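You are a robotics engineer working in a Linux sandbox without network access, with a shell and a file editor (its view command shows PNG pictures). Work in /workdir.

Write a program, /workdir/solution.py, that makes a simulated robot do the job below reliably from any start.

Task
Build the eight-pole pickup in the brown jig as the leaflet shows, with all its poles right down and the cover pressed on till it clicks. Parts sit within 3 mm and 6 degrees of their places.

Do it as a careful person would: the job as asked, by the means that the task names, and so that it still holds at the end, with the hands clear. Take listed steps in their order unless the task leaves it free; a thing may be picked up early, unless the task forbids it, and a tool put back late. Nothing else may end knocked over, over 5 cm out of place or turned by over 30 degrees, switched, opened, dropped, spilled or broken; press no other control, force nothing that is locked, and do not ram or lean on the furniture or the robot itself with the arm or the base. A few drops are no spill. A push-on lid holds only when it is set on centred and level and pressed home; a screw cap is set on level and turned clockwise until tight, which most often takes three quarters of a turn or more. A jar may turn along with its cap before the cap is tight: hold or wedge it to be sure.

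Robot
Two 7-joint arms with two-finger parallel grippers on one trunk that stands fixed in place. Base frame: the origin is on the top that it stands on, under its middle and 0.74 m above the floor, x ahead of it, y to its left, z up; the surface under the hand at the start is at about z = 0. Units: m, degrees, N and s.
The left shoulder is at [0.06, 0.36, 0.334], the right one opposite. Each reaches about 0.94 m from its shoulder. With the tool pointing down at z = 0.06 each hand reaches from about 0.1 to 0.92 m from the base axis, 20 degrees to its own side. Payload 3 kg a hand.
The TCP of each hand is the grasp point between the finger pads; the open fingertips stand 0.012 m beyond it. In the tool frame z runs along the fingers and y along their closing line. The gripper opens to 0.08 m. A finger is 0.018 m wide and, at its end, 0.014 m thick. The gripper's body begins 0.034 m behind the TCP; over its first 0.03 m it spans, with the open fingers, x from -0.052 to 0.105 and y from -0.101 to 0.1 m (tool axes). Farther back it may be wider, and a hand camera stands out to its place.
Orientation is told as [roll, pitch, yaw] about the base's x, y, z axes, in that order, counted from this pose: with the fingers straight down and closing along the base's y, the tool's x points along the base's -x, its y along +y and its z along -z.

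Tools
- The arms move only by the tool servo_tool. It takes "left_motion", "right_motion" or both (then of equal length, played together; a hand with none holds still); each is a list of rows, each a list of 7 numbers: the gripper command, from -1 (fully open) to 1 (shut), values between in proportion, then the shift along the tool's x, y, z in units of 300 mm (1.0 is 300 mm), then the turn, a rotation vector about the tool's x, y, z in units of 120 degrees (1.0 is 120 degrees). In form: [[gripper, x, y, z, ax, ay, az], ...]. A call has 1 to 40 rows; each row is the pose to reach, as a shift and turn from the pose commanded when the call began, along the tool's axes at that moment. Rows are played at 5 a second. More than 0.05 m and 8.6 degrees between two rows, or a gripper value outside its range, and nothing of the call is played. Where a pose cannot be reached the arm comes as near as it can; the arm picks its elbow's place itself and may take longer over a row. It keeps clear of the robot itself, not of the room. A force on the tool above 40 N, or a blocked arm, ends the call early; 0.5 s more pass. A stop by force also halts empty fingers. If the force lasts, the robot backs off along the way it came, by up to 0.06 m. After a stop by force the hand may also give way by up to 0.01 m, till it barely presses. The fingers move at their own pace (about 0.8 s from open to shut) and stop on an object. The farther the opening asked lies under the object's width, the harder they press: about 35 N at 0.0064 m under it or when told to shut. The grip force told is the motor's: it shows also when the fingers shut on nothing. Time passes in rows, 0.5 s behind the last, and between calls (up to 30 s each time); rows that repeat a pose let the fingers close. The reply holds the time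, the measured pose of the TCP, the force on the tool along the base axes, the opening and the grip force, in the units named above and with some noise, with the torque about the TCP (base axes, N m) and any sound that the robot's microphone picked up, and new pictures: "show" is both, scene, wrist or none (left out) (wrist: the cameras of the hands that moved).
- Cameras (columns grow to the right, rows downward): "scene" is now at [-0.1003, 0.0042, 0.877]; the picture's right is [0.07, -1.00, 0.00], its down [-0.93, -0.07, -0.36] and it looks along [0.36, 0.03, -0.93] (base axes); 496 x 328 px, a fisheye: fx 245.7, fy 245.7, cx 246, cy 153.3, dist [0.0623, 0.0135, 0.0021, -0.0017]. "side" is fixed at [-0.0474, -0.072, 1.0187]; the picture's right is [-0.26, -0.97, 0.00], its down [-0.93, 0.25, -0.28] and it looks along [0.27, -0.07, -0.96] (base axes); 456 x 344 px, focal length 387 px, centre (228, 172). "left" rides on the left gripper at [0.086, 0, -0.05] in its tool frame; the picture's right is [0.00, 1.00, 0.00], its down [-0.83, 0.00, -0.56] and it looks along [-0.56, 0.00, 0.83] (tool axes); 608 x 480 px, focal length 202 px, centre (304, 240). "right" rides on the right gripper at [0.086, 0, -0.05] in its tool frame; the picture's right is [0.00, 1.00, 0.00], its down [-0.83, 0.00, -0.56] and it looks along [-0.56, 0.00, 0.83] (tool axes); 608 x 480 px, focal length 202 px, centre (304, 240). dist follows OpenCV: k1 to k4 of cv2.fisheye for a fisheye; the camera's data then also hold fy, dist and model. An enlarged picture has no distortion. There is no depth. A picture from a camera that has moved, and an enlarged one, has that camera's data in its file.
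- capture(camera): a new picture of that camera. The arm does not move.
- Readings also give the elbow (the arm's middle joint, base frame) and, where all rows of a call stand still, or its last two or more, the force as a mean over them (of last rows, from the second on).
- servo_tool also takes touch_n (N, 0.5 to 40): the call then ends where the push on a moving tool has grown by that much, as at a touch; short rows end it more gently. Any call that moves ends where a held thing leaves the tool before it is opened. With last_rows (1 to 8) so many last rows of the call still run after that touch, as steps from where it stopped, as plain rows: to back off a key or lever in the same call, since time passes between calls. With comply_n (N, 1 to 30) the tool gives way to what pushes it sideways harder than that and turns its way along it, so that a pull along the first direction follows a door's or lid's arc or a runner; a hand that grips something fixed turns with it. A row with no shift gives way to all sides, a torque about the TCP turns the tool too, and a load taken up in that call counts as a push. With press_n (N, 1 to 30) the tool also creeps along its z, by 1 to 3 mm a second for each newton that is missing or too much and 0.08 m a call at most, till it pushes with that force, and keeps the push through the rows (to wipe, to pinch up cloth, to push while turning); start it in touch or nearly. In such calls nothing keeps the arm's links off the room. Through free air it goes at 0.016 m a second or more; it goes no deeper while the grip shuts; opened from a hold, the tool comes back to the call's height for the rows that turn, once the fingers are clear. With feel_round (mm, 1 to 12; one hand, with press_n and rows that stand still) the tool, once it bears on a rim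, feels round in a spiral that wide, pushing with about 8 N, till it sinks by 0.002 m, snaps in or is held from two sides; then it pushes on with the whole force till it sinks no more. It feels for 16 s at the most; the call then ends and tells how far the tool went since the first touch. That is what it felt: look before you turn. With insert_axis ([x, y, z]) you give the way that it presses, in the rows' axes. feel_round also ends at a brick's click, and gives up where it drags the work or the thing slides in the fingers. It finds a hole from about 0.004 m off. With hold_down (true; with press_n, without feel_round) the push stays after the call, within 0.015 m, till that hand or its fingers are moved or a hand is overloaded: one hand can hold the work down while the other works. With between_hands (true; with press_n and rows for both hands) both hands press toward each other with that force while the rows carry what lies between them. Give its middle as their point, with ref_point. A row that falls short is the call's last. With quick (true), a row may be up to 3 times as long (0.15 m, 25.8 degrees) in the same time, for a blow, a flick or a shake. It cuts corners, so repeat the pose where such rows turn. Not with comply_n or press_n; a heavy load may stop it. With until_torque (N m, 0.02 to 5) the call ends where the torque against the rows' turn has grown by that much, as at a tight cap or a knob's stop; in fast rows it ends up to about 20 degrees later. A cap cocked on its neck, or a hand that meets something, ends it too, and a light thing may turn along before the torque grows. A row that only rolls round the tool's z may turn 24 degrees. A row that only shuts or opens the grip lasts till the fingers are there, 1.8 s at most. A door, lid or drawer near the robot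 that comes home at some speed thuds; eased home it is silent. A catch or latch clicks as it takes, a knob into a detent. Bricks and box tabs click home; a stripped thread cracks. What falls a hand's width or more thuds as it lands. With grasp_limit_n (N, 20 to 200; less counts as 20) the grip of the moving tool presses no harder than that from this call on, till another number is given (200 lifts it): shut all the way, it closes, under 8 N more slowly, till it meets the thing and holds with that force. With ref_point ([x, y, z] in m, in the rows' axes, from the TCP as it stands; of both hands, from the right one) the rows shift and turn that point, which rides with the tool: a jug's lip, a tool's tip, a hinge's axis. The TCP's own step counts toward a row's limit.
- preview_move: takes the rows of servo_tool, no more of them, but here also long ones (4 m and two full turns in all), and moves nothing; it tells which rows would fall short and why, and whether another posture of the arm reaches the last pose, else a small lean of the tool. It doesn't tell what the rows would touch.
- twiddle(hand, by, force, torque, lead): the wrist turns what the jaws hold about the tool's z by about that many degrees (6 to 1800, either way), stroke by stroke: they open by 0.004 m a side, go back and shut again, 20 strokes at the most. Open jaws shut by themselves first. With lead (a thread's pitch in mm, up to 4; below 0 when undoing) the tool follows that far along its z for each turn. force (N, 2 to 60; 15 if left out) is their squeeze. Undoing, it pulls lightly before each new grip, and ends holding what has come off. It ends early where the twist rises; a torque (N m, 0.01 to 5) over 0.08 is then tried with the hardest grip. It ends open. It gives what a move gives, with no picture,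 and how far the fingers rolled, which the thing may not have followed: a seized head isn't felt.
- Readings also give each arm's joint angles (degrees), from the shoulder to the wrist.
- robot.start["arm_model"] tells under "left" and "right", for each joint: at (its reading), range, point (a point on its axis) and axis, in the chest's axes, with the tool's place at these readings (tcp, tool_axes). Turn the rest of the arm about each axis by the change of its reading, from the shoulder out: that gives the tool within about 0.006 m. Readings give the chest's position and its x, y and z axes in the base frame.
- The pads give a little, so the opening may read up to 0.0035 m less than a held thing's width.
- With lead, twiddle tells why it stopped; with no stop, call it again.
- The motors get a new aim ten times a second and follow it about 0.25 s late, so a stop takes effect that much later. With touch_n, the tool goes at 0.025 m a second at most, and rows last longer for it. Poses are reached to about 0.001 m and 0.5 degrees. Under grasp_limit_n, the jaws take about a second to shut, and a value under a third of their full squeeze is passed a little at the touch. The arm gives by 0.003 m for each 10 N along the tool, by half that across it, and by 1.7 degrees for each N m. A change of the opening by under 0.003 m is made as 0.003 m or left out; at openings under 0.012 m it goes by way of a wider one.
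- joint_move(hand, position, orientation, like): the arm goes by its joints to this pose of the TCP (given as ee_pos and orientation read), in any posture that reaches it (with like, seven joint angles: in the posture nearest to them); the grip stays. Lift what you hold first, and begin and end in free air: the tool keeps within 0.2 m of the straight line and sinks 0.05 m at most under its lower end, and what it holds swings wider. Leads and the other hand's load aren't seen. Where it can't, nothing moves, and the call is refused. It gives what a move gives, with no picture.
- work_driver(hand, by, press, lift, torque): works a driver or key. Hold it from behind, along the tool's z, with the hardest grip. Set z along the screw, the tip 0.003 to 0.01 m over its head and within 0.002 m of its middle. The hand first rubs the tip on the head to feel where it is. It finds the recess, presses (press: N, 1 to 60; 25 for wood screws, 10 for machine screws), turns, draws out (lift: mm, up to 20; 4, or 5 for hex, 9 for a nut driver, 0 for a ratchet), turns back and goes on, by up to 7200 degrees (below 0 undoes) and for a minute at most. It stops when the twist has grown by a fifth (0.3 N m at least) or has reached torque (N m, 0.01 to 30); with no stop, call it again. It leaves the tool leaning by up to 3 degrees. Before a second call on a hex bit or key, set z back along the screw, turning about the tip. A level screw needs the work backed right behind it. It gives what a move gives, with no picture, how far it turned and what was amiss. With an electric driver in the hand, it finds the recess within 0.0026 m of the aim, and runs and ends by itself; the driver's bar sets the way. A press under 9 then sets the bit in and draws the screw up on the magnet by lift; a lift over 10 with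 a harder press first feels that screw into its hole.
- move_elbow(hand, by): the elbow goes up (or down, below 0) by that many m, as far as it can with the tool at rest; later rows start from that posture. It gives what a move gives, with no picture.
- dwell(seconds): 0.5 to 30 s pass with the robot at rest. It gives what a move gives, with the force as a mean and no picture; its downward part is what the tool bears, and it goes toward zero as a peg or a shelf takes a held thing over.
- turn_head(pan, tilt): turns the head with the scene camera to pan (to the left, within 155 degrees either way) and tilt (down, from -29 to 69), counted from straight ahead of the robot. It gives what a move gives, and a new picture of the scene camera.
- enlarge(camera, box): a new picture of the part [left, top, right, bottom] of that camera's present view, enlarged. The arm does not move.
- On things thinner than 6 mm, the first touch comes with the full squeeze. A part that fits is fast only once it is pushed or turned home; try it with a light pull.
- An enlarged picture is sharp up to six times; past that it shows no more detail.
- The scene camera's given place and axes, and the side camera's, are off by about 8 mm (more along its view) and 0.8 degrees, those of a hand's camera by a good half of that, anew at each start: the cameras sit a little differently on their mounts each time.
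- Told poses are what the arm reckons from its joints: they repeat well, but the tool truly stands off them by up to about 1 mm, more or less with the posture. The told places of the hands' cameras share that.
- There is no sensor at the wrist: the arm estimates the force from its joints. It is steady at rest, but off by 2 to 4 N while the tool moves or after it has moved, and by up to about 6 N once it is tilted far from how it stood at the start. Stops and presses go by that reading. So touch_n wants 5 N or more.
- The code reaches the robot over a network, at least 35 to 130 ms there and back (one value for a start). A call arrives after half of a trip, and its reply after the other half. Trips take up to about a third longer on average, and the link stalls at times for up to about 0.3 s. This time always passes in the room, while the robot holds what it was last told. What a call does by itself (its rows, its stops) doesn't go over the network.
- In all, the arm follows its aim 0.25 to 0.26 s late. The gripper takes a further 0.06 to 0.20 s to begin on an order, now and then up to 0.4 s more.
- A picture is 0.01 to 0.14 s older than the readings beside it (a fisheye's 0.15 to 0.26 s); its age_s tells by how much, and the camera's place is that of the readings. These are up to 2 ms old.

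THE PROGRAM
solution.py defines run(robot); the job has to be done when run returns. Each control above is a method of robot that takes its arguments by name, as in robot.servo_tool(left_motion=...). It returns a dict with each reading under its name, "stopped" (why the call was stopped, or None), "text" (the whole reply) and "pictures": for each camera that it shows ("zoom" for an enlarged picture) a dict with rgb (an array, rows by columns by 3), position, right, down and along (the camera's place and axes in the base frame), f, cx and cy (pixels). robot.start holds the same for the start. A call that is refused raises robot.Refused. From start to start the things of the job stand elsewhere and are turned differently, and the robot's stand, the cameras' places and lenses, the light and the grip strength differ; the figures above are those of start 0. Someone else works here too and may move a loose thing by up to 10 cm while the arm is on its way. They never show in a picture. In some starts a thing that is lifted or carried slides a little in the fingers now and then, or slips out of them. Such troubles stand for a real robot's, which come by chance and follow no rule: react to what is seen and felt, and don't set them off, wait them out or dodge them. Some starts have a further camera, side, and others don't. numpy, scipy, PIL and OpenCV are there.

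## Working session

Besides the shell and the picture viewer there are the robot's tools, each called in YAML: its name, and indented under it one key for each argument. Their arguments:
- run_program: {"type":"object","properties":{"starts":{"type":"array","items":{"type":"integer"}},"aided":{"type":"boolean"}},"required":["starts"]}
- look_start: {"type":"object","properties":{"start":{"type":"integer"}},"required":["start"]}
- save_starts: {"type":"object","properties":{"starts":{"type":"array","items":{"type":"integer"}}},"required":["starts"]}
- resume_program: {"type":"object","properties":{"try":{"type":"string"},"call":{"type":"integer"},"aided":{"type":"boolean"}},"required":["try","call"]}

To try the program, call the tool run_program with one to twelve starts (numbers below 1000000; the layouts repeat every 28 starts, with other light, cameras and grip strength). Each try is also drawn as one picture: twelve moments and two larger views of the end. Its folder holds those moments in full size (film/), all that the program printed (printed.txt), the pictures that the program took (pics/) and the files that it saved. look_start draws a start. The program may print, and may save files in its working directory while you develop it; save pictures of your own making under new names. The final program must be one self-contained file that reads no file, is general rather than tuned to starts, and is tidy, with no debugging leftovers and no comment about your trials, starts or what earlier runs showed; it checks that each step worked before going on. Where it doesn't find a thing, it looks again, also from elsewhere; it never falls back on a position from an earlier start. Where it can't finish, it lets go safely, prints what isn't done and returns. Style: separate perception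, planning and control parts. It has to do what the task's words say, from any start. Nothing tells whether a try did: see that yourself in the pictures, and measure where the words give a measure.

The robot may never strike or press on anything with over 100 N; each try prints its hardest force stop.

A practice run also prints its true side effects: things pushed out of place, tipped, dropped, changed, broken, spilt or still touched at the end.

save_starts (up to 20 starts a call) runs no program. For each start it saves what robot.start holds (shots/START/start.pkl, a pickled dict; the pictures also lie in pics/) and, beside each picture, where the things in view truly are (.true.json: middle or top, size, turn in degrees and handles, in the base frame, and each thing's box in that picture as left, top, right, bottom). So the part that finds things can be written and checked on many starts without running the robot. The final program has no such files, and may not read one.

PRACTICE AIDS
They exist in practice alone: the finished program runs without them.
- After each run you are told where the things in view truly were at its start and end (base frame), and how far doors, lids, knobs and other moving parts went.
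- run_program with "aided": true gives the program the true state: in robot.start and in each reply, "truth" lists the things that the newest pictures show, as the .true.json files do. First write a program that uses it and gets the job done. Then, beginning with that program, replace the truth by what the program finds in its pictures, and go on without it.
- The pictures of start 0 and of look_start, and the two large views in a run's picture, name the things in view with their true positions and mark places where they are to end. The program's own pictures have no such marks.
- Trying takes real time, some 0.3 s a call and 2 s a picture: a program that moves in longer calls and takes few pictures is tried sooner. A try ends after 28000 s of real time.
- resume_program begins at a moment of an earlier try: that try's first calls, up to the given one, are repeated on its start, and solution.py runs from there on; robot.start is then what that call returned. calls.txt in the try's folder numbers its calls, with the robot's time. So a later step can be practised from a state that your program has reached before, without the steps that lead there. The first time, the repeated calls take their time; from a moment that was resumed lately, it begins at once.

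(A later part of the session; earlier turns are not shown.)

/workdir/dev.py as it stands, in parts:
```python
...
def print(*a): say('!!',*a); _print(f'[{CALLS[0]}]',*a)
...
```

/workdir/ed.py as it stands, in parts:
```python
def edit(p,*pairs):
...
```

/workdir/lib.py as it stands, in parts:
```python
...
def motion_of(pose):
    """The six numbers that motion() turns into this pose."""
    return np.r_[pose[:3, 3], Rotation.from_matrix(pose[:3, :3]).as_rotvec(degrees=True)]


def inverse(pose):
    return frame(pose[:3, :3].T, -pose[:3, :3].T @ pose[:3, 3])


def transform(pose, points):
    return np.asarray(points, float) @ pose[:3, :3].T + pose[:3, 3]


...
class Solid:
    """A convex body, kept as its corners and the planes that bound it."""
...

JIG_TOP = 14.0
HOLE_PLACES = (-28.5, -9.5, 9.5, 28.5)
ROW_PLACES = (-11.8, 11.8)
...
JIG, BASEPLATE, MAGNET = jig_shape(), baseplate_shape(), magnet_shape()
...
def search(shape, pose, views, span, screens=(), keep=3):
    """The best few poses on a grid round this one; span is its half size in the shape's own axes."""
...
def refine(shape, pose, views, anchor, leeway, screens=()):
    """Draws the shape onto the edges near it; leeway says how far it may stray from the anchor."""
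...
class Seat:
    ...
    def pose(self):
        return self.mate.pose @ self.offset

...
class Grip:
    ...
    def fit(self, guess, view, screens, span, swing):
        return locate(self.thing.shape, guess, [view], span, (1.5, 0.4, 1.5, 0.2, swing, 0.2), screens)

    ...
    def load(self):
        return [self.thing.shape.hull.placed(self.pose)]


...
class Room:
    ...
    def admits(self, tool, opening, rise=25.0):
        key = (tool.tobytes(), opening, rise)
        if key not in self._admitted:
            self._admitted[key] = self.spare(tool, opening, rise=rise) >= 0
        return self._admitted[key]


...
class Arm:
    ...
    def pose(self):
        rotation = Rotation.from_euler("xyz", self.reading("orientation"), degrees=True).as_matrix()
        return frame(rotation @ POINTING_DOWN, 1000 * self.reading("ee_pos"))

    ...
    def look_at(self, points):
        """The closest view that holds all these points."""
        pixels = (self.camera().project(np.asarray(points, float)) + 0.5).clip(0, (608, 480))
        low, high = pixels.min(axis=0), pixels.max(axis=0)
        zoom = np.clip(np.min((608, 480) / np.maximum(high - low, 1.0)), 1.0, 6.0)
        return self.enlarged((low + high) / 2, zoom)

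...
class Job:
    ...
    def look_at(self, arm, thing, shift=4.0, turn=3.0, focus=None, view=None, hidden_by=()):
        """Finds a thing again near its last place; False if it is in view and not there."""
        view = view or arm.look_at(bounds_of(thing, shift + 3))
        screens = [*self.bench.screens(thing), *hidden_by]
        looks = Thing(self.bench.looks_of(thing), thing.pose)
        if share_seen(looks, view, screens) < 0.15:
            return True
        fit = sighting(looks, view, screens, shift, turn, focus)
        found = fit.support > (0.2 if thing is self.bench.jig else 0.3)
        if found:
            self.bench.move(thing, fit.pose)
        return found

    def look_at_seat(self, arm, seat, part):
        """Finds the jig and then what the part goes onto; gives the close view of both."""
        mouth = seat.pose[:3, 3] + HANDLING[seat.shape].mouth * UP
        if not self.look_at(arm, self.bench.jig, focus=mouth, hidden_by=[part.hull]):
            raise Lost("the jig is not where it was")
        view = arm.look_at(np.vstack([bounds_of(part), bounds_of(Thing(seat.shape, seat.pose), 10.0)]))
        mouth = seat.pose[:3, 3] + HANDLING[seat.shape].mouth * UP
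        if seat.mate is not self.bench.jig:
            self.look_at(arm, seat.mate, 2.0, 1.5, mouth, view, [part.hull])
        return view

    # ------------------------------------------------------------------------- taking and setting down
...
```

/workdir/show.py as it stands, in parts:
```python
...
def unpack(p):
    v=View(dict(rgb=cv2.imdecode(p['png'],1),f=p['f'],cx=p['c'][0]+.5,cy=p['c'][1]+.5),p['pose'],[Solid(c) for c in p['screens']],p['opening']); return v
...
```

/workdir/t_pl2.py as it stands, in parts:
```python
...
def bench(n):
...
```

```bash
cd /workdir; cat show.py; cat dev.py | head -120; sed -n 425,558p src/40_survey.py
```

```text
# show.py run_dir call[:index] ...   overlays of logged fits
import sys,pickle,off
from lib import *
np.set_printoptions(suppress=True,precision=2,linewidth=200)
SH={s.name:s for s in (JIG,BASEPLATE,MAGNET,COIL,POLE,COVER,RACK,BOXES[0])}
def unpack(p):
    v=View(dict(rgb=cv2.imdecode(p['png'],1),f=p['f'],cx=p['c'][0]+.5,cy=p['c'][1]+.5),p['pose'],[Solid(c) for c in p['screens']],p['opening']); return v
def shape_of(e):
    if not e.get('obj'): return SH[e['shape']]
    s=Shape(e['shape'],SH[e['shape']].size); s.points,s.tangents=e['obj']; return s
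def load(d): return pickle.load(open(d+'/log.pkl','rb'))
def overlay(v,items,text=''):
    im=v.rgb[:,:,::-1].copy()
    for shape,pose,screens,col in items:
        for u in Outline(v,shape,pose,screens).pixels: cv2.circle(im,(int(u[0]*16),int(u[1]*16)),12,col,-1,cv2.LINE_AA,4)
    cv2.putText(im,text,(4,16),0,.5,(0,255,255),1); return im
if __name__=='__main__':
    ims=[]
    for a in sys.argv[1:]:
        if '/' in a: L=load(a); continue
        plain=a.endswith('p'); a=a.rstrip('p'); c,*i=a.split(':'); E=[e for e in L if e['call']==int(c) and e['tag']!='survey']
        if i: E=[E[int(i[0])]]
        v=unpack(E[0]['views'][0])
        ims.append(overlay(v,[] if plain else [(shape_of(e),e['fit'],[Solid(c) for c in e['screens']],col) for e,col in zip(E,[(0,255,0),(255,0,255),(255,255,0),(0,0,255)]*9)],f'{c} '+' '.join(f"{e['shape']} {e['support']:.2f}" for e in E)))
    cv2.imwrite('v/a.png',off.tile(ims,min(3 if len(ims)!=4 else 2,len(ims))))


# ---- development logging
import pickle, time, traceback, sys
np.set_printoptions(suppress=True,precision=2,linewidth=220)
LOG=[]; TXT=[]; CALLS=[0]
def say(*a): TXT.append(f'[{CALLS[0]}] '+' '.join(map(str,a)))
def desc(T): return f"({T[0,3]:.2f},{T[1,3]:.2f},{T[2,3]:.2f}) yaw {yaw_of(T):.2f} tilt {motion_of(inverse(flattened(T))@T)[3:5]}"
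def wrap(obj,name,after):
    f=getattr(obj,name)
    def g(*a,**k):
        r=f(*a,**k); after(r,*a,**k); return r
    setattr(obj,name,g)
def _follow(r,a,path,stride=40,rest=1,**o):
    e=a.pose[:3,3]-path[-1][:3,3]; o.pop('insert_axis',0)
    ex={k:v for k,v in a.reply.items() if k not in ('stopped','text','clock','pictures','chest position','chest axes','head pan, tilt','truth') and not k.startswith(('left_','right_')) and 'joints allow' not in k and 'stopped' not in k}
    say(f"   {a.hand[0]} follow t={a.reply['clock']:.0f} {station_of(a.pose).round(1)} err {e} F {a.force.round(1)} w {a.opening:.1f} {o or ''} {'' if r else 'NO'} {(a.reply['stopped'] or '')[:110]} {ex or ''}")
wrap(Arm,'follow',_follow)
wrap(Arm,'raise_elbow',lambda r,a: say('   elbow',a.joints.round()))
wrap(Arm,'jump',lambda r,a,like,g=None: say(f"   {a.hand[0]} jump t={a.reply['clock']:.0f} {station_of(a.pose).round()} {r} q {a.joints.round()} dq {np.abs(a.joints-like).max():.0f} w {a.opening:.1f} {(a.reply['stopped'] or '')[:110]}"))
wrap(Arm,'shortfall',lambda r,a,p: r and say('   SHORT',len(p),station_of(p[-1]).round(),r[:200]))
wrap(Arm,'calibrate',lambda r,a: say('cal',a.hand,r,motion_of(a.mount@inverse(CAMERA_MOUNT))))
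wrap(Pilot,'travel',lambda r,p,a,g,post,*x,**k: say('   arrived q',a.joints.round(),'planned',post.round(),'clear',p.reach[a.hand].clearance(a.joints)[0].round()))
wrap(Planner,'next_move',lambda m,p,s: say('MOVE',s.name,m and (m.hand,m.thing.shape.name,'drag' if m.drags else 'seat' if m.seat else 'relay',round(float(m.cost),1),str(station_of(m.start.tool).round()),m.start.opening,str(station_of(m.end.tool).round()))))
def _survey(r,b,close,wide):
    say('SURVEY',r,r and desc(b.jig.pose),[(t.shape.name,*t.place.round().tolist(),round(t.support,2)) for t in b.loose+b.fixtures+b.leaflets])
    LOG.append(dict(tag='survey',call=CALLS[0],close=[pack(v) for v in close],wide=[pack(v) for v in wide],jig=r and b.jig.pose,built=[(t.shape.name,t.pose) for t in b.built],loose=[(t.shape.name,t.pose) for t in b.loose]))
wrap(Bench,'read_survey',_survey)
def pack(v): return dict(png=cv2.imencode('.jpg',v.rgb,[1,97])[1],f=v.focal,c=v.centre,pose=v.pose,opening=v.opening,screens=[s.corners for s in v.screens])
_locate=locate
def locate(shape,guess,views,span,leeway=None,screens=()):
    f=_locate(shape,guess,views,span,leeway,screens); who=sys._getframe(1).f_code.co_name
    if who in ('sighting','fit','seated_fit'):
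        say(f'  {who} {shape.name} sup {f.support:.2f} n {f.count} moved {motion_of(inverse(guess)@f.pose)} f {views[0].focal:.0f}')
        LOG.append(dict(tag=who,call=CALLS[0],shape=shape.name,obj=None if shape in (JIG,BASEPLATE,MAGNET,COIL,POLE,COVER,RACK,*BOXES) else (shape.points,shape.tangents),guess=guess,views=[pack(v) for v in views],span=span,leeway=leeway,screens=[s.corners for s in screens],fit=f.pose,support=f.support))
    return f
wrap(Job,'sits',lambda r,j,a,s,t: say('SITS',t.shape.name,r,'rel',motion_of(inverse(s.pose)@t.pose)[:3]))
wrap(Job,'enter',lambda r,j,a,s,tool,lift: say('ENTER',s.name,r,'lift',lift,'off',a.pose[:3,3]-tool[:3,3]))
_print=print
def print(*a): say('!!',*a); _print(f'[{CALLS[0]}]',*a)
_run=run
MOST_SETBACKS=8
def run(robot):
    t0=time.time()
    for n in ('servo_tool','joint_move','capture','enlarge','preview_move','dwell','move_elbow'):
        wrap(robot,n,lambda r,*a,**k: (CALLS.__setitem__(0,CALLS[0]+1), r.get('heard') and say('HEARD',r['heard'])))
    try: _run(robot)
    except Exception: print(traceback.format_exc()[-900:])
    finally:
        _print('real',round(time.time()-t0),'calls',CALLS[0]); open('trace.txt','w').write('\n'.join(TXT)+'\n'); pickle.dump(LOG,open('log.pkl','wb'))
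_ch=Arm.check_hold
def _check(a):
    if a.opening<a.held_width-3: say('   SLIP',a.hand,station_of(a.pose).round(),'w',round(a.opening,1),'of',round(a.held_width,1),(a.reply['stopped'] or '')[:70])
    _ch(a)
Arm.check_hold=_check
    body = labels == 1 + np.argmax(np.bincount(labels.ravel())[1:])
    places = top.points(0)[ndimage.binary_dilation(body, iterations=5)][:, :2].astype(np.float32)
    regions = [(np.abs(places[:, 0] - x) <= 18, GUITAR_HEIGHT) for x in range(40, 580, 32)]
    regions.append((places[:, 1] > places[:, 1].min() + 140, GUITAR_FITTINGS))
    outlines = [(cv2.approxPolyDP(cv2.convexHull(places[region]), 1.5, True)[:, 0], height)
                for region, height in regions if region.sum() > 20]
    return [Solid.prism(outline, 0, height) for outline, height in outlines if len(outline) > 2]


class Bench:
    """Where the things on the bench were last seen."""

    def __init__(self):
        self.jig, self.built, self.loose = None, [], []
        self.fixtures, self.leaflets, self.guitar = [], [], []
        self.doubted = []

    @property
    def things(self):
        return [self.jig, *self.built, *self.loose, *self.fixtures]

    def area(self, reach):
        """The corners of the bench to so far on either side of the jig."""
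        y = self.jig.pose[1, 3]
        return (min(36, 230 - 0.75 * reach), y - reach), (435 + reach / 3, y + reach)

    def missing(self, shape):
        return dict(PARTS)[shape] - sum(thing.shape is shape for thing in self.built + self.loose)

    def left_to_do(self):
        built = [thing.shape for thing in self.built]
        return [shape for shape, count in PARTS for _ in range(count - built.count(shape))]

    def open_seats(self, shape):
        """The seats for this kind of part that are still empty."""
        def built(kind):
            return [thing for thing in self.built if thing.shape is kind]

        if shape is BASEPLATE:
            seats = [Seat(shape, self.jig, motion(z=JIG_TOP))]
        elif shape is POLE:
            seats = [Seat(shape, coil, motion(x, 0, -5.8)) for coil in built(COIL) for x in HOLE_PLACES]
        else:
            offsets = {MAGNET: [(0, 0, 2.2)], COIL: [(0, y, 8.0) for y in ROW_PLACES], COVER: [(0, 0, 7.0)]}[shape]
            seats = [Seat(shape, built(BASEPLATE)[0], motion(*offset)) for offset in offsets]
        return [seat for seat in seats if all(gap_between(seat.pose, thing.pose)[0] > 6 for thing in built(shape))]

    def screens(self, thing):
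        """The solids near a thing that may hide it."""
        hull = thing.hull
        return solids_of(other for other in self.things if other is not thing and other.hull.separation(hull) < 45)

    def looks_of(self, thing):
        """The shape by which a thing is found best as it now stands."""
        if thing.shape is not COIL or thing not in self.built:
            return FALLEN_POLE if thing.lies else thing.shape
        places = [transform(inverse(thing.pose), pole.place)[0] for pole in self.built if pole.mate is thing]
        return coil_face(tuple(x for x in HOLE_PLACES if any(abs(x - place) < 5 for place in places)))

    def near_hand(self, tool, opening, thing):
        """The other things that the hand comes close to."""
        solids = [solid.placed(tool) for solid in hand_solids(opening)]
        return [other for other in (self.jig, *self.loose, *self.fixtures)
                if other is not thing and min(solid.separation(other.hull) for solid in solids) < 5]

    def move(self, thing, pose):
        """Gives a thing a new pose; what is built on it goes along."""
        change, thing.pose = pose @ inverse(thing.pose), pose
        for other in self.built:
            if other.mate is thing:
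                self.move(other, change @ other.pose)

    def has_room_for(self, thing):
        """Whether a thing can be there, with what is known already."""
        def is_in_the_way(other):
            if other.shape is thing.shape or not thing.has_fallen:
                return True
            in_a_hole = thing.shape is POLE and tilt_of(thing.pose) < 10 and other.shape in (COIL, COVER, RACK)
            return not in_a_hole and any(solid.distance(core) < 1 for solid in other.solids)

        hull, core = thing.hull, transform(thing.pose, (0, 0, 15)) if thing.shape is COVER else thing.place
        overlapped = (other for other in self.things if other.hull.separation(hull) < -3.5)
        return hull.low[2] > -3 and not any(map(is_in_the_way, overlapped))

    def take_up(self, found, least, most, group):
        """Adds the best supported of these to the group; at doubted places they count for less."""
        def merit(thing):
            doubts = sum(other.shape is thing.shape and np.linalg.norm(other.place - thing.place) < 8
                         for other in self.doubted)
            return thing.support * 0.8 ** doubts

        wanted = len(group) + most
        for thing in sorted(found, key=merit, reverse=True):
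            if merit(thing) >= least and len(group) < wanted and self.has_room_for(thing):
                group.append(thing)

    def find_jig(self, views):
        if self.jig:
            fit = locate(JIG, self.jig.pose, views, (2, 2, 0, 0, 0, 0), screens=self.screens(self.jig))
            if fit.support > 0.25:
                return True
        guesses = TopView(views, *WORK_AREA, 2.0).likely_poses(JIG, [np.eye(4)], 0, 3, [])
        fits = [upright_fit(JIG, guess, views, 3.0, []) for guess in guesses]
        jig = max(fits, key=lambda fit: fit.support, default=None)
        if jig is None or jig.support < 0.28:
            return False
        self.jig = self.jig or jig
        self.move(self.jig, nearest_likeness(JIG, jig.pose, self.jig.pose))
        return True

    def read_survey(self, close_views, wide_views):
        """Finds everything anew; False if the jig does not show."""
        if not self.find_jig(close_views):
            return False
        earlier, self.loose, self.fixtures = self.loose, [], []
        self.align(close_views)
        self.leaflets, self.guitar = find_leaflets(wide_views), find_guitar(wide_views)
        search, found = Search(self, close_views, earlier), {}
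        for shape in (RACK, *BOXES):
            self.take_up(search.upright(shape, 1, 450), 0.33, 1, self.fixtures)
        for way, shapes, reach, least in SEARCHES:
            for shape in filter(self.missing, shapes):
                if (way, shape, reach) not in found:
                    found[way, shape, reach] = way(search, shape, self.missing(shape), reach)
                self.take_up(found[way, shape, reach], least, self.missing(shape), self.loose)
        return True

    def align(self, views):
        """Shifts each view so that all agree on the jig."""
        for view in views:
            fit = locate(JIG, self.jig.pose, [view], (2, 2, 0, 0, 0, 0), (2, 2, 0.01, 0.01, 0.01, 0.01),
                         [thing.hull for thing in self.built])
            if fit.support > 0.3:
                view.pose = shifted(view.pose, self.jig.pose[:3, 3] - fit.pose[:3, 3])
```

```bash
cd /workdir; ./py show.py runs/039_start0 256 265 274 284 297 375
```

```text
(no output)
```

View /workdir/v/a.png

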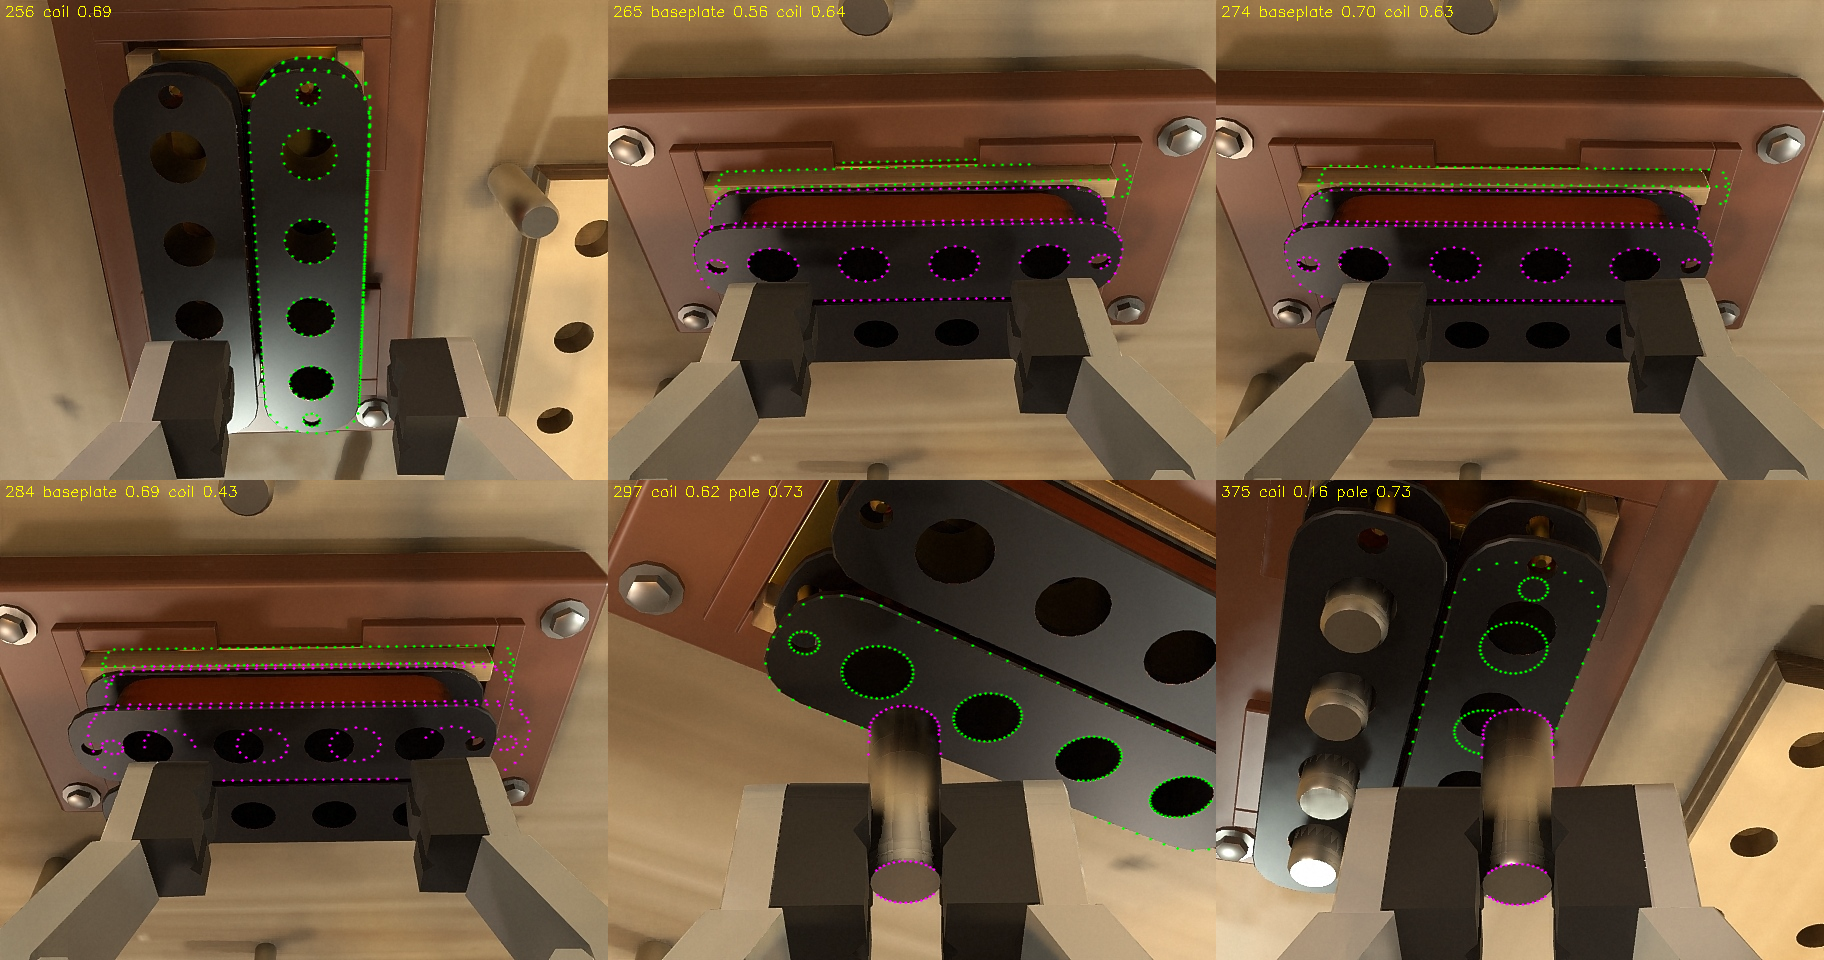

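```bash
cd /workdir; cat > t_bp.py <<'EOF'
import sys,pickle,off
from lib import *
from show import *
L=load('runs/039_start0')
for c in (245,265,274,284):
    for e in [e for e in L if e['call']==c and e.get('shape')=='baseplate']:
        v=unpack(e['views'][0]); scr=[Solid(x) for x in e['screens']]; g=e['guess']
        print(c,'guess',g[:3,3],'span',e['span'],'leeway',e['leeway'])
        for s in [g,*search(BASEPLATE,g,[v],e['span'],scr)]:
            f=refine(BASEPLATE,s,[v],g,np.asarray(e['leeway'],float),scr)
            print('   start',motion_of(inverse(g)@s),'->',motion_of(inverse(g)@f.pose),round(f.support,3),f.count,round(f.support*np.sqrt(f.count),2))
for e in L:
    if e.get('shape') in('baseplate','jig') and e['tag']=='sighting' and 100<e['call']<300: print(e['call'],e['shape'],e['fit'][:3,3],round(e['support'],2))
EOF
./py t_bp.py
```

```text
245 guess [ 326.3  -195.99   14.  ] span [2.   2.   0.   0.02 0.02 1.52] leeway [2.   2.   1.   0.02 0.02 1.52]
   start [0. 0. 0. 0. 0. 0.] -> [-0.23 -0.14  0.42  0.    0.   -0.42] 0.71 94 6.89
   start [-0.67  0.33  0.    0.    0.    0.  ] -> [-0.6   0.08  0.17  0.    0.   -0.14] 0.645 97 6.35
   start [-2.    0.33  0.    0.    0.    0.  ] -> [-2.27  0.1   0.43  0.    0.   -0.06] 0.506 84 4.64
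   start [-1.33  1.33  0.    0.    0.    1.52] -> [-1.28  1.61  0.14 -0.   -0.    2.07] 0.442 97 4.36
265 guess [ 326.19 -196.15   14.  ] span [2.   2.   0.   0.02 0.02 1.52] leeway [2.   2.   1.   0.02 0.02 1.52]
   start [0. 0. 0. 0. 0. 0.] -> [-0.32 -0.21 -0.38 -0.    0.    0.54] 0.596 104 6.07
   start [-0.33  0.    0.    0.    0.    0.76] -> [-0.27 -0.08 -0.23 -0.    0.    0.71] 0.63 94 6.11
   start [-0.67 -0.8   0.   -0.   -0.   -0.76] -> [-0.88 -1.16 -0.36  0.   -0.   -0.9 ] 0.365 76 3.18
   start [2.   0.   0.   0.   0.   0.76] -> [ 2.44  0.44  0.43 -0.    0.    0.85] 0.622 109 6.49
274 guess [ 326.22 -198.6    14.  ] span [2.   2.   0.   0.02 0.02 1.52] leeway [2.   2.   1.   0.02 0.02 1.52]
   start [0. 0. 0. 0. 0. 0.] -> [ 0.34 -0.36 -0.4  -0.   -0.   -0.44] 0.699 103 7.1
   start [ 0.  -0.4  0.   0.   0.   0. ] -> [ 0.2  -0.44  0.18  0.    0.    0.01] 0.597 120 6.53
   start [-2.  -0.4  0.   0.   0.   0. ] -> [-1.92 -0.53  0.05  0.    0.   -0.  ] 0.575 121 6.33
   start [ 2.  -0.4 -0.   0.   0.   0. ] -> [ 1.88 -0.05  0.65  0.    0.    0.1 ] 0.576 121 6.34
284 guess [ 326.1  -198.52   14.  ] span [2.   2.   0.   0.02 0.02 1.52] leeway [2.   2.   1.   0.02 0.02 1.52]
   start [0. 0. 0. 0. 0. 0.] -> [ 0.37 -0.2  -0.2  -0.   -0.   -0.06] 0.693 103 7.03
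   start [ 2.   -0.8  -0.    0.   -0.    0.76] -> [ 1.22 -0.93 -0.5  -0.    0.    0.59] 0.603 73 5.15
   start [-2.   -0.8   0.    0.   -0.    0.76] -> [-2.34 -0.54  0.04 -0.    0.    0.53] 0.594 90 5.64
   start [ 0.33 -0.8   0.    0.   -0.    0.76] -> [ 0.56 -0.61 -0.08 -0.    0.    0.57] 0.61 91 5.82
137 baseplate [ 246.6  -259.64   -0.08] 0.83
138 jig [ 325.05 -195.23    0.1 ] 0.61
146 jig [ 325.35 -195.22   -0.06] 0.71
157 jig [ 325.61 -195.08   -0.14] 0.71
169 jig [ 325.5  -195.23   -0.21] 0.68
170 baseplate [ 325.59 -195.52   14.11] 0.78
176 jig [ 325.44 -194.65    0.04] 0.65
177 baseplate [ 325.69 -195.26   14.  ] 0.71
186 jig [ 325.56 -194.98   -0.19] 0.64
187 baseplate [ 326.46 -195.69   13.86] 0.69
198 jig [ 325.31 -195.12   -0.11] 0.69
199 baseplate [ 326.08 -195.66   14.32] 0.79
212 jig [ 325.41 -195.     -0.25] 0.66
213 baseplate [ 326.25 -195.39   14.25] 0.79
244 jig [ 325.46 -194.96    0.11] 0.64
245 baseplate [ 326.15 -195.76   14.41] 0.72
255 jig [ 325.41 -194.81    0.32] 0.65
264 jig [ 325.52 -195.16    0.01] 0.71
265 baseplate [ 326.67 -198.54   14.5 ] 0.56
273 jig [ 325.64 -195.21    0.03] 0.68
274 baseplate [ 325.87 -198.94   13.62] 0.7
283 jig [ 325.29 -194.81   -0.11] 0.67
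284 baseplate [ 325.93 -198.88   13.83] 0.69
288 jig [ 325.35 -194.87    0.13] 0.71
296 jig [ 325.47 -195.06   -0.38] 0.68
```

```bash
cd /workdir; cat > e1.py <<'EOF'
from ed import edit
edit('80_task.py',
'''        found = fit.support > (0.2 if thing is self.bench.jig else 0.3)
''','''        found = fit.support > (0.2 if thing is self.bench.jig else 0.3) and self.bench.admits(thing, fit.pose)
''',
'''        if seat.mate is not self.bench.jig:
            self.look_at(arm, seat.mate, 2.0, 1.5, mouth, view, [part.hull])
        return view
''','''        for shift in (2.0, 5.0):
            if seat.mate is self.bench.jig or self.look_at(arm, seat.mate, shift, 1.5, mouth, view, [part.hull]):
                break
        return view
''')
edit('40_survey.py',
'''    def move(self, thing, pose):
        """Gives a thing a new pose''','''    def admits(self, thing, pose):
        """Whether a thing can have come to this pose: once built, the baseplate has little play in the jig."""
        is_held = thing.shape is BASEPLATE and thing in self.built
        return not is_held or np.abs(transform(inverse(self.jig.pose), pose[:3, 3])[:2]).max() < JIG_PLAY

    def move(self, thing, pose):
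        """Gives a thing a new pose''')
edit('20_parts.py','JIG_TOP = 14.0\n','JIG_TOP, JIG_PLAY = 14.0, 2.1\n')
EOF
PYTHONPATH=/workdir python3 e1.py; ./mk.sh; cp lib.py solution.py; awk 'length>120' lib.py; python3 q9.py; grep -n "class Thing" -B2 -A40 src/*.py | head -80
cat > t_bp2.py <<'EOF'
import sys,pickle,glob,off
from lib import *
from show import *
# how far from the jig's middle the built baseplate has been sighted
rows=[]
for d in sorted(glob.glob('runs/03[0-9]_*/log.pkl')):
    L=pickle.load(open(d,'rb')); jig=None; r=[]
    for e in L:
        if e['tag']!='sighting': continue
        if e['shape']=='jig': jig=e['fit']
        if e['shape']=='baseplate' and jig is not None and abs(e['guess'][2,3]-14)<1 and e['support']>0.3:
            r.append(transform(inverse(jig),e['fit'][:3,3])[:2])
    if r: r=np.array(r); rows.append(r); 
    if len(r) and np.abs(r).max()>1.7: print(d,np.abs(r).max(axis=0),len(r))
r=np.abs(np.vstack(rows)); print(len(r),np.percentile(r,[50,90,99,100],axis=0))
EOF
./py t_bp2.py
```

```text
['run', '__init__']
as_in {'view'}
unmoved {'reach', 'count'}
seated {'reach', 'count'}
leaning {'shape'}
lying {'shape'}
src/40_survey.py-10-
src/40_survey.py-11-@dataclass(eq=False)
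src/40_survey.py:12:class Thing:
src/40_survey.py-13-    shape: Shape
src/40_survey.py-14-    pose: np.ndarray
src/40_survey.py-15-    support: float = 1.0
src/40_survey.py-16-    mate: "Thing" = None
src/40_survey.py-17-
src/40_survey.py-18-    @property
src/40_survey.py-19-    def place(self):
src/40_survey.py-20-        return transform(self.pose, (0, 0, self.shape.size[2] / 2))
src/40_survey.py-21-
src/40_survey.py-22-    @property
src/40_survey.py-23-    def has_fallen(self):
src/40_survey.py-24-        """Whether it rests otherwise than on its foot on the bench."""
src/40_survey.py-25-        return tilt_of(self.pose) > 2.5 or self.pose[2, 3] > 2
src/40_survey.py-26-
src/40_survey.py-27-    @property
src/40_survey.py-28-    def lies(self):
src/40_survey.py-29-        """Whether it is a pole that lies or leans."""
src/40_survey.py-30-        return self.shape is POLE and tilt_of(self.pose) > 25
src/40_survey.py-31-
src/40_survey.py-32-    @property
src/40_survey.py-33-    def lies_flat(self):
src/40_survey.py-34-        """Whether it is a flat part that rests on the bench."""
src/40_survey.py-35-        return self.shape is not POLE and not self.has_fallen
src/40_survey.py-36-
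src/40_survey.py-37-    @property
src/40_survey.py-38-    def hull(self):
src/40_survey.py-39-        return self.shape.hull.placed(self.pose)
src/40_survey.py-40-
src/40_survey.py-41-    @property
src/40_survey.py-42-    def solids(self):
src/40_survey.py-43-        return self.shape.solids_at(self.pose)
src/40_survey.py-44-
src/40_survey.py-45-
src/40_survey.py-46-@dataclass(eq=False)
src/40_survey.py-47-class Seat:
src/40_survey.py-48-    """The place of a part, counted from the thing that it goes on or into."""
src/40_survey.py-49-    shape: Shape
src/40_survey.py-50-    mate: Thing
src/40_survey.py-51-    offset: np.ndarray
src/40_survey.py-52-
runs/031_start141/log.pkl [2.62 1.03] 8
runs/039_start0/log.pkl [4.08 1.15] 9
329 [[0.31 0.35]
 [0.72 0.81]
 [2.36 1.17]
 [4.08 1.54]]
```

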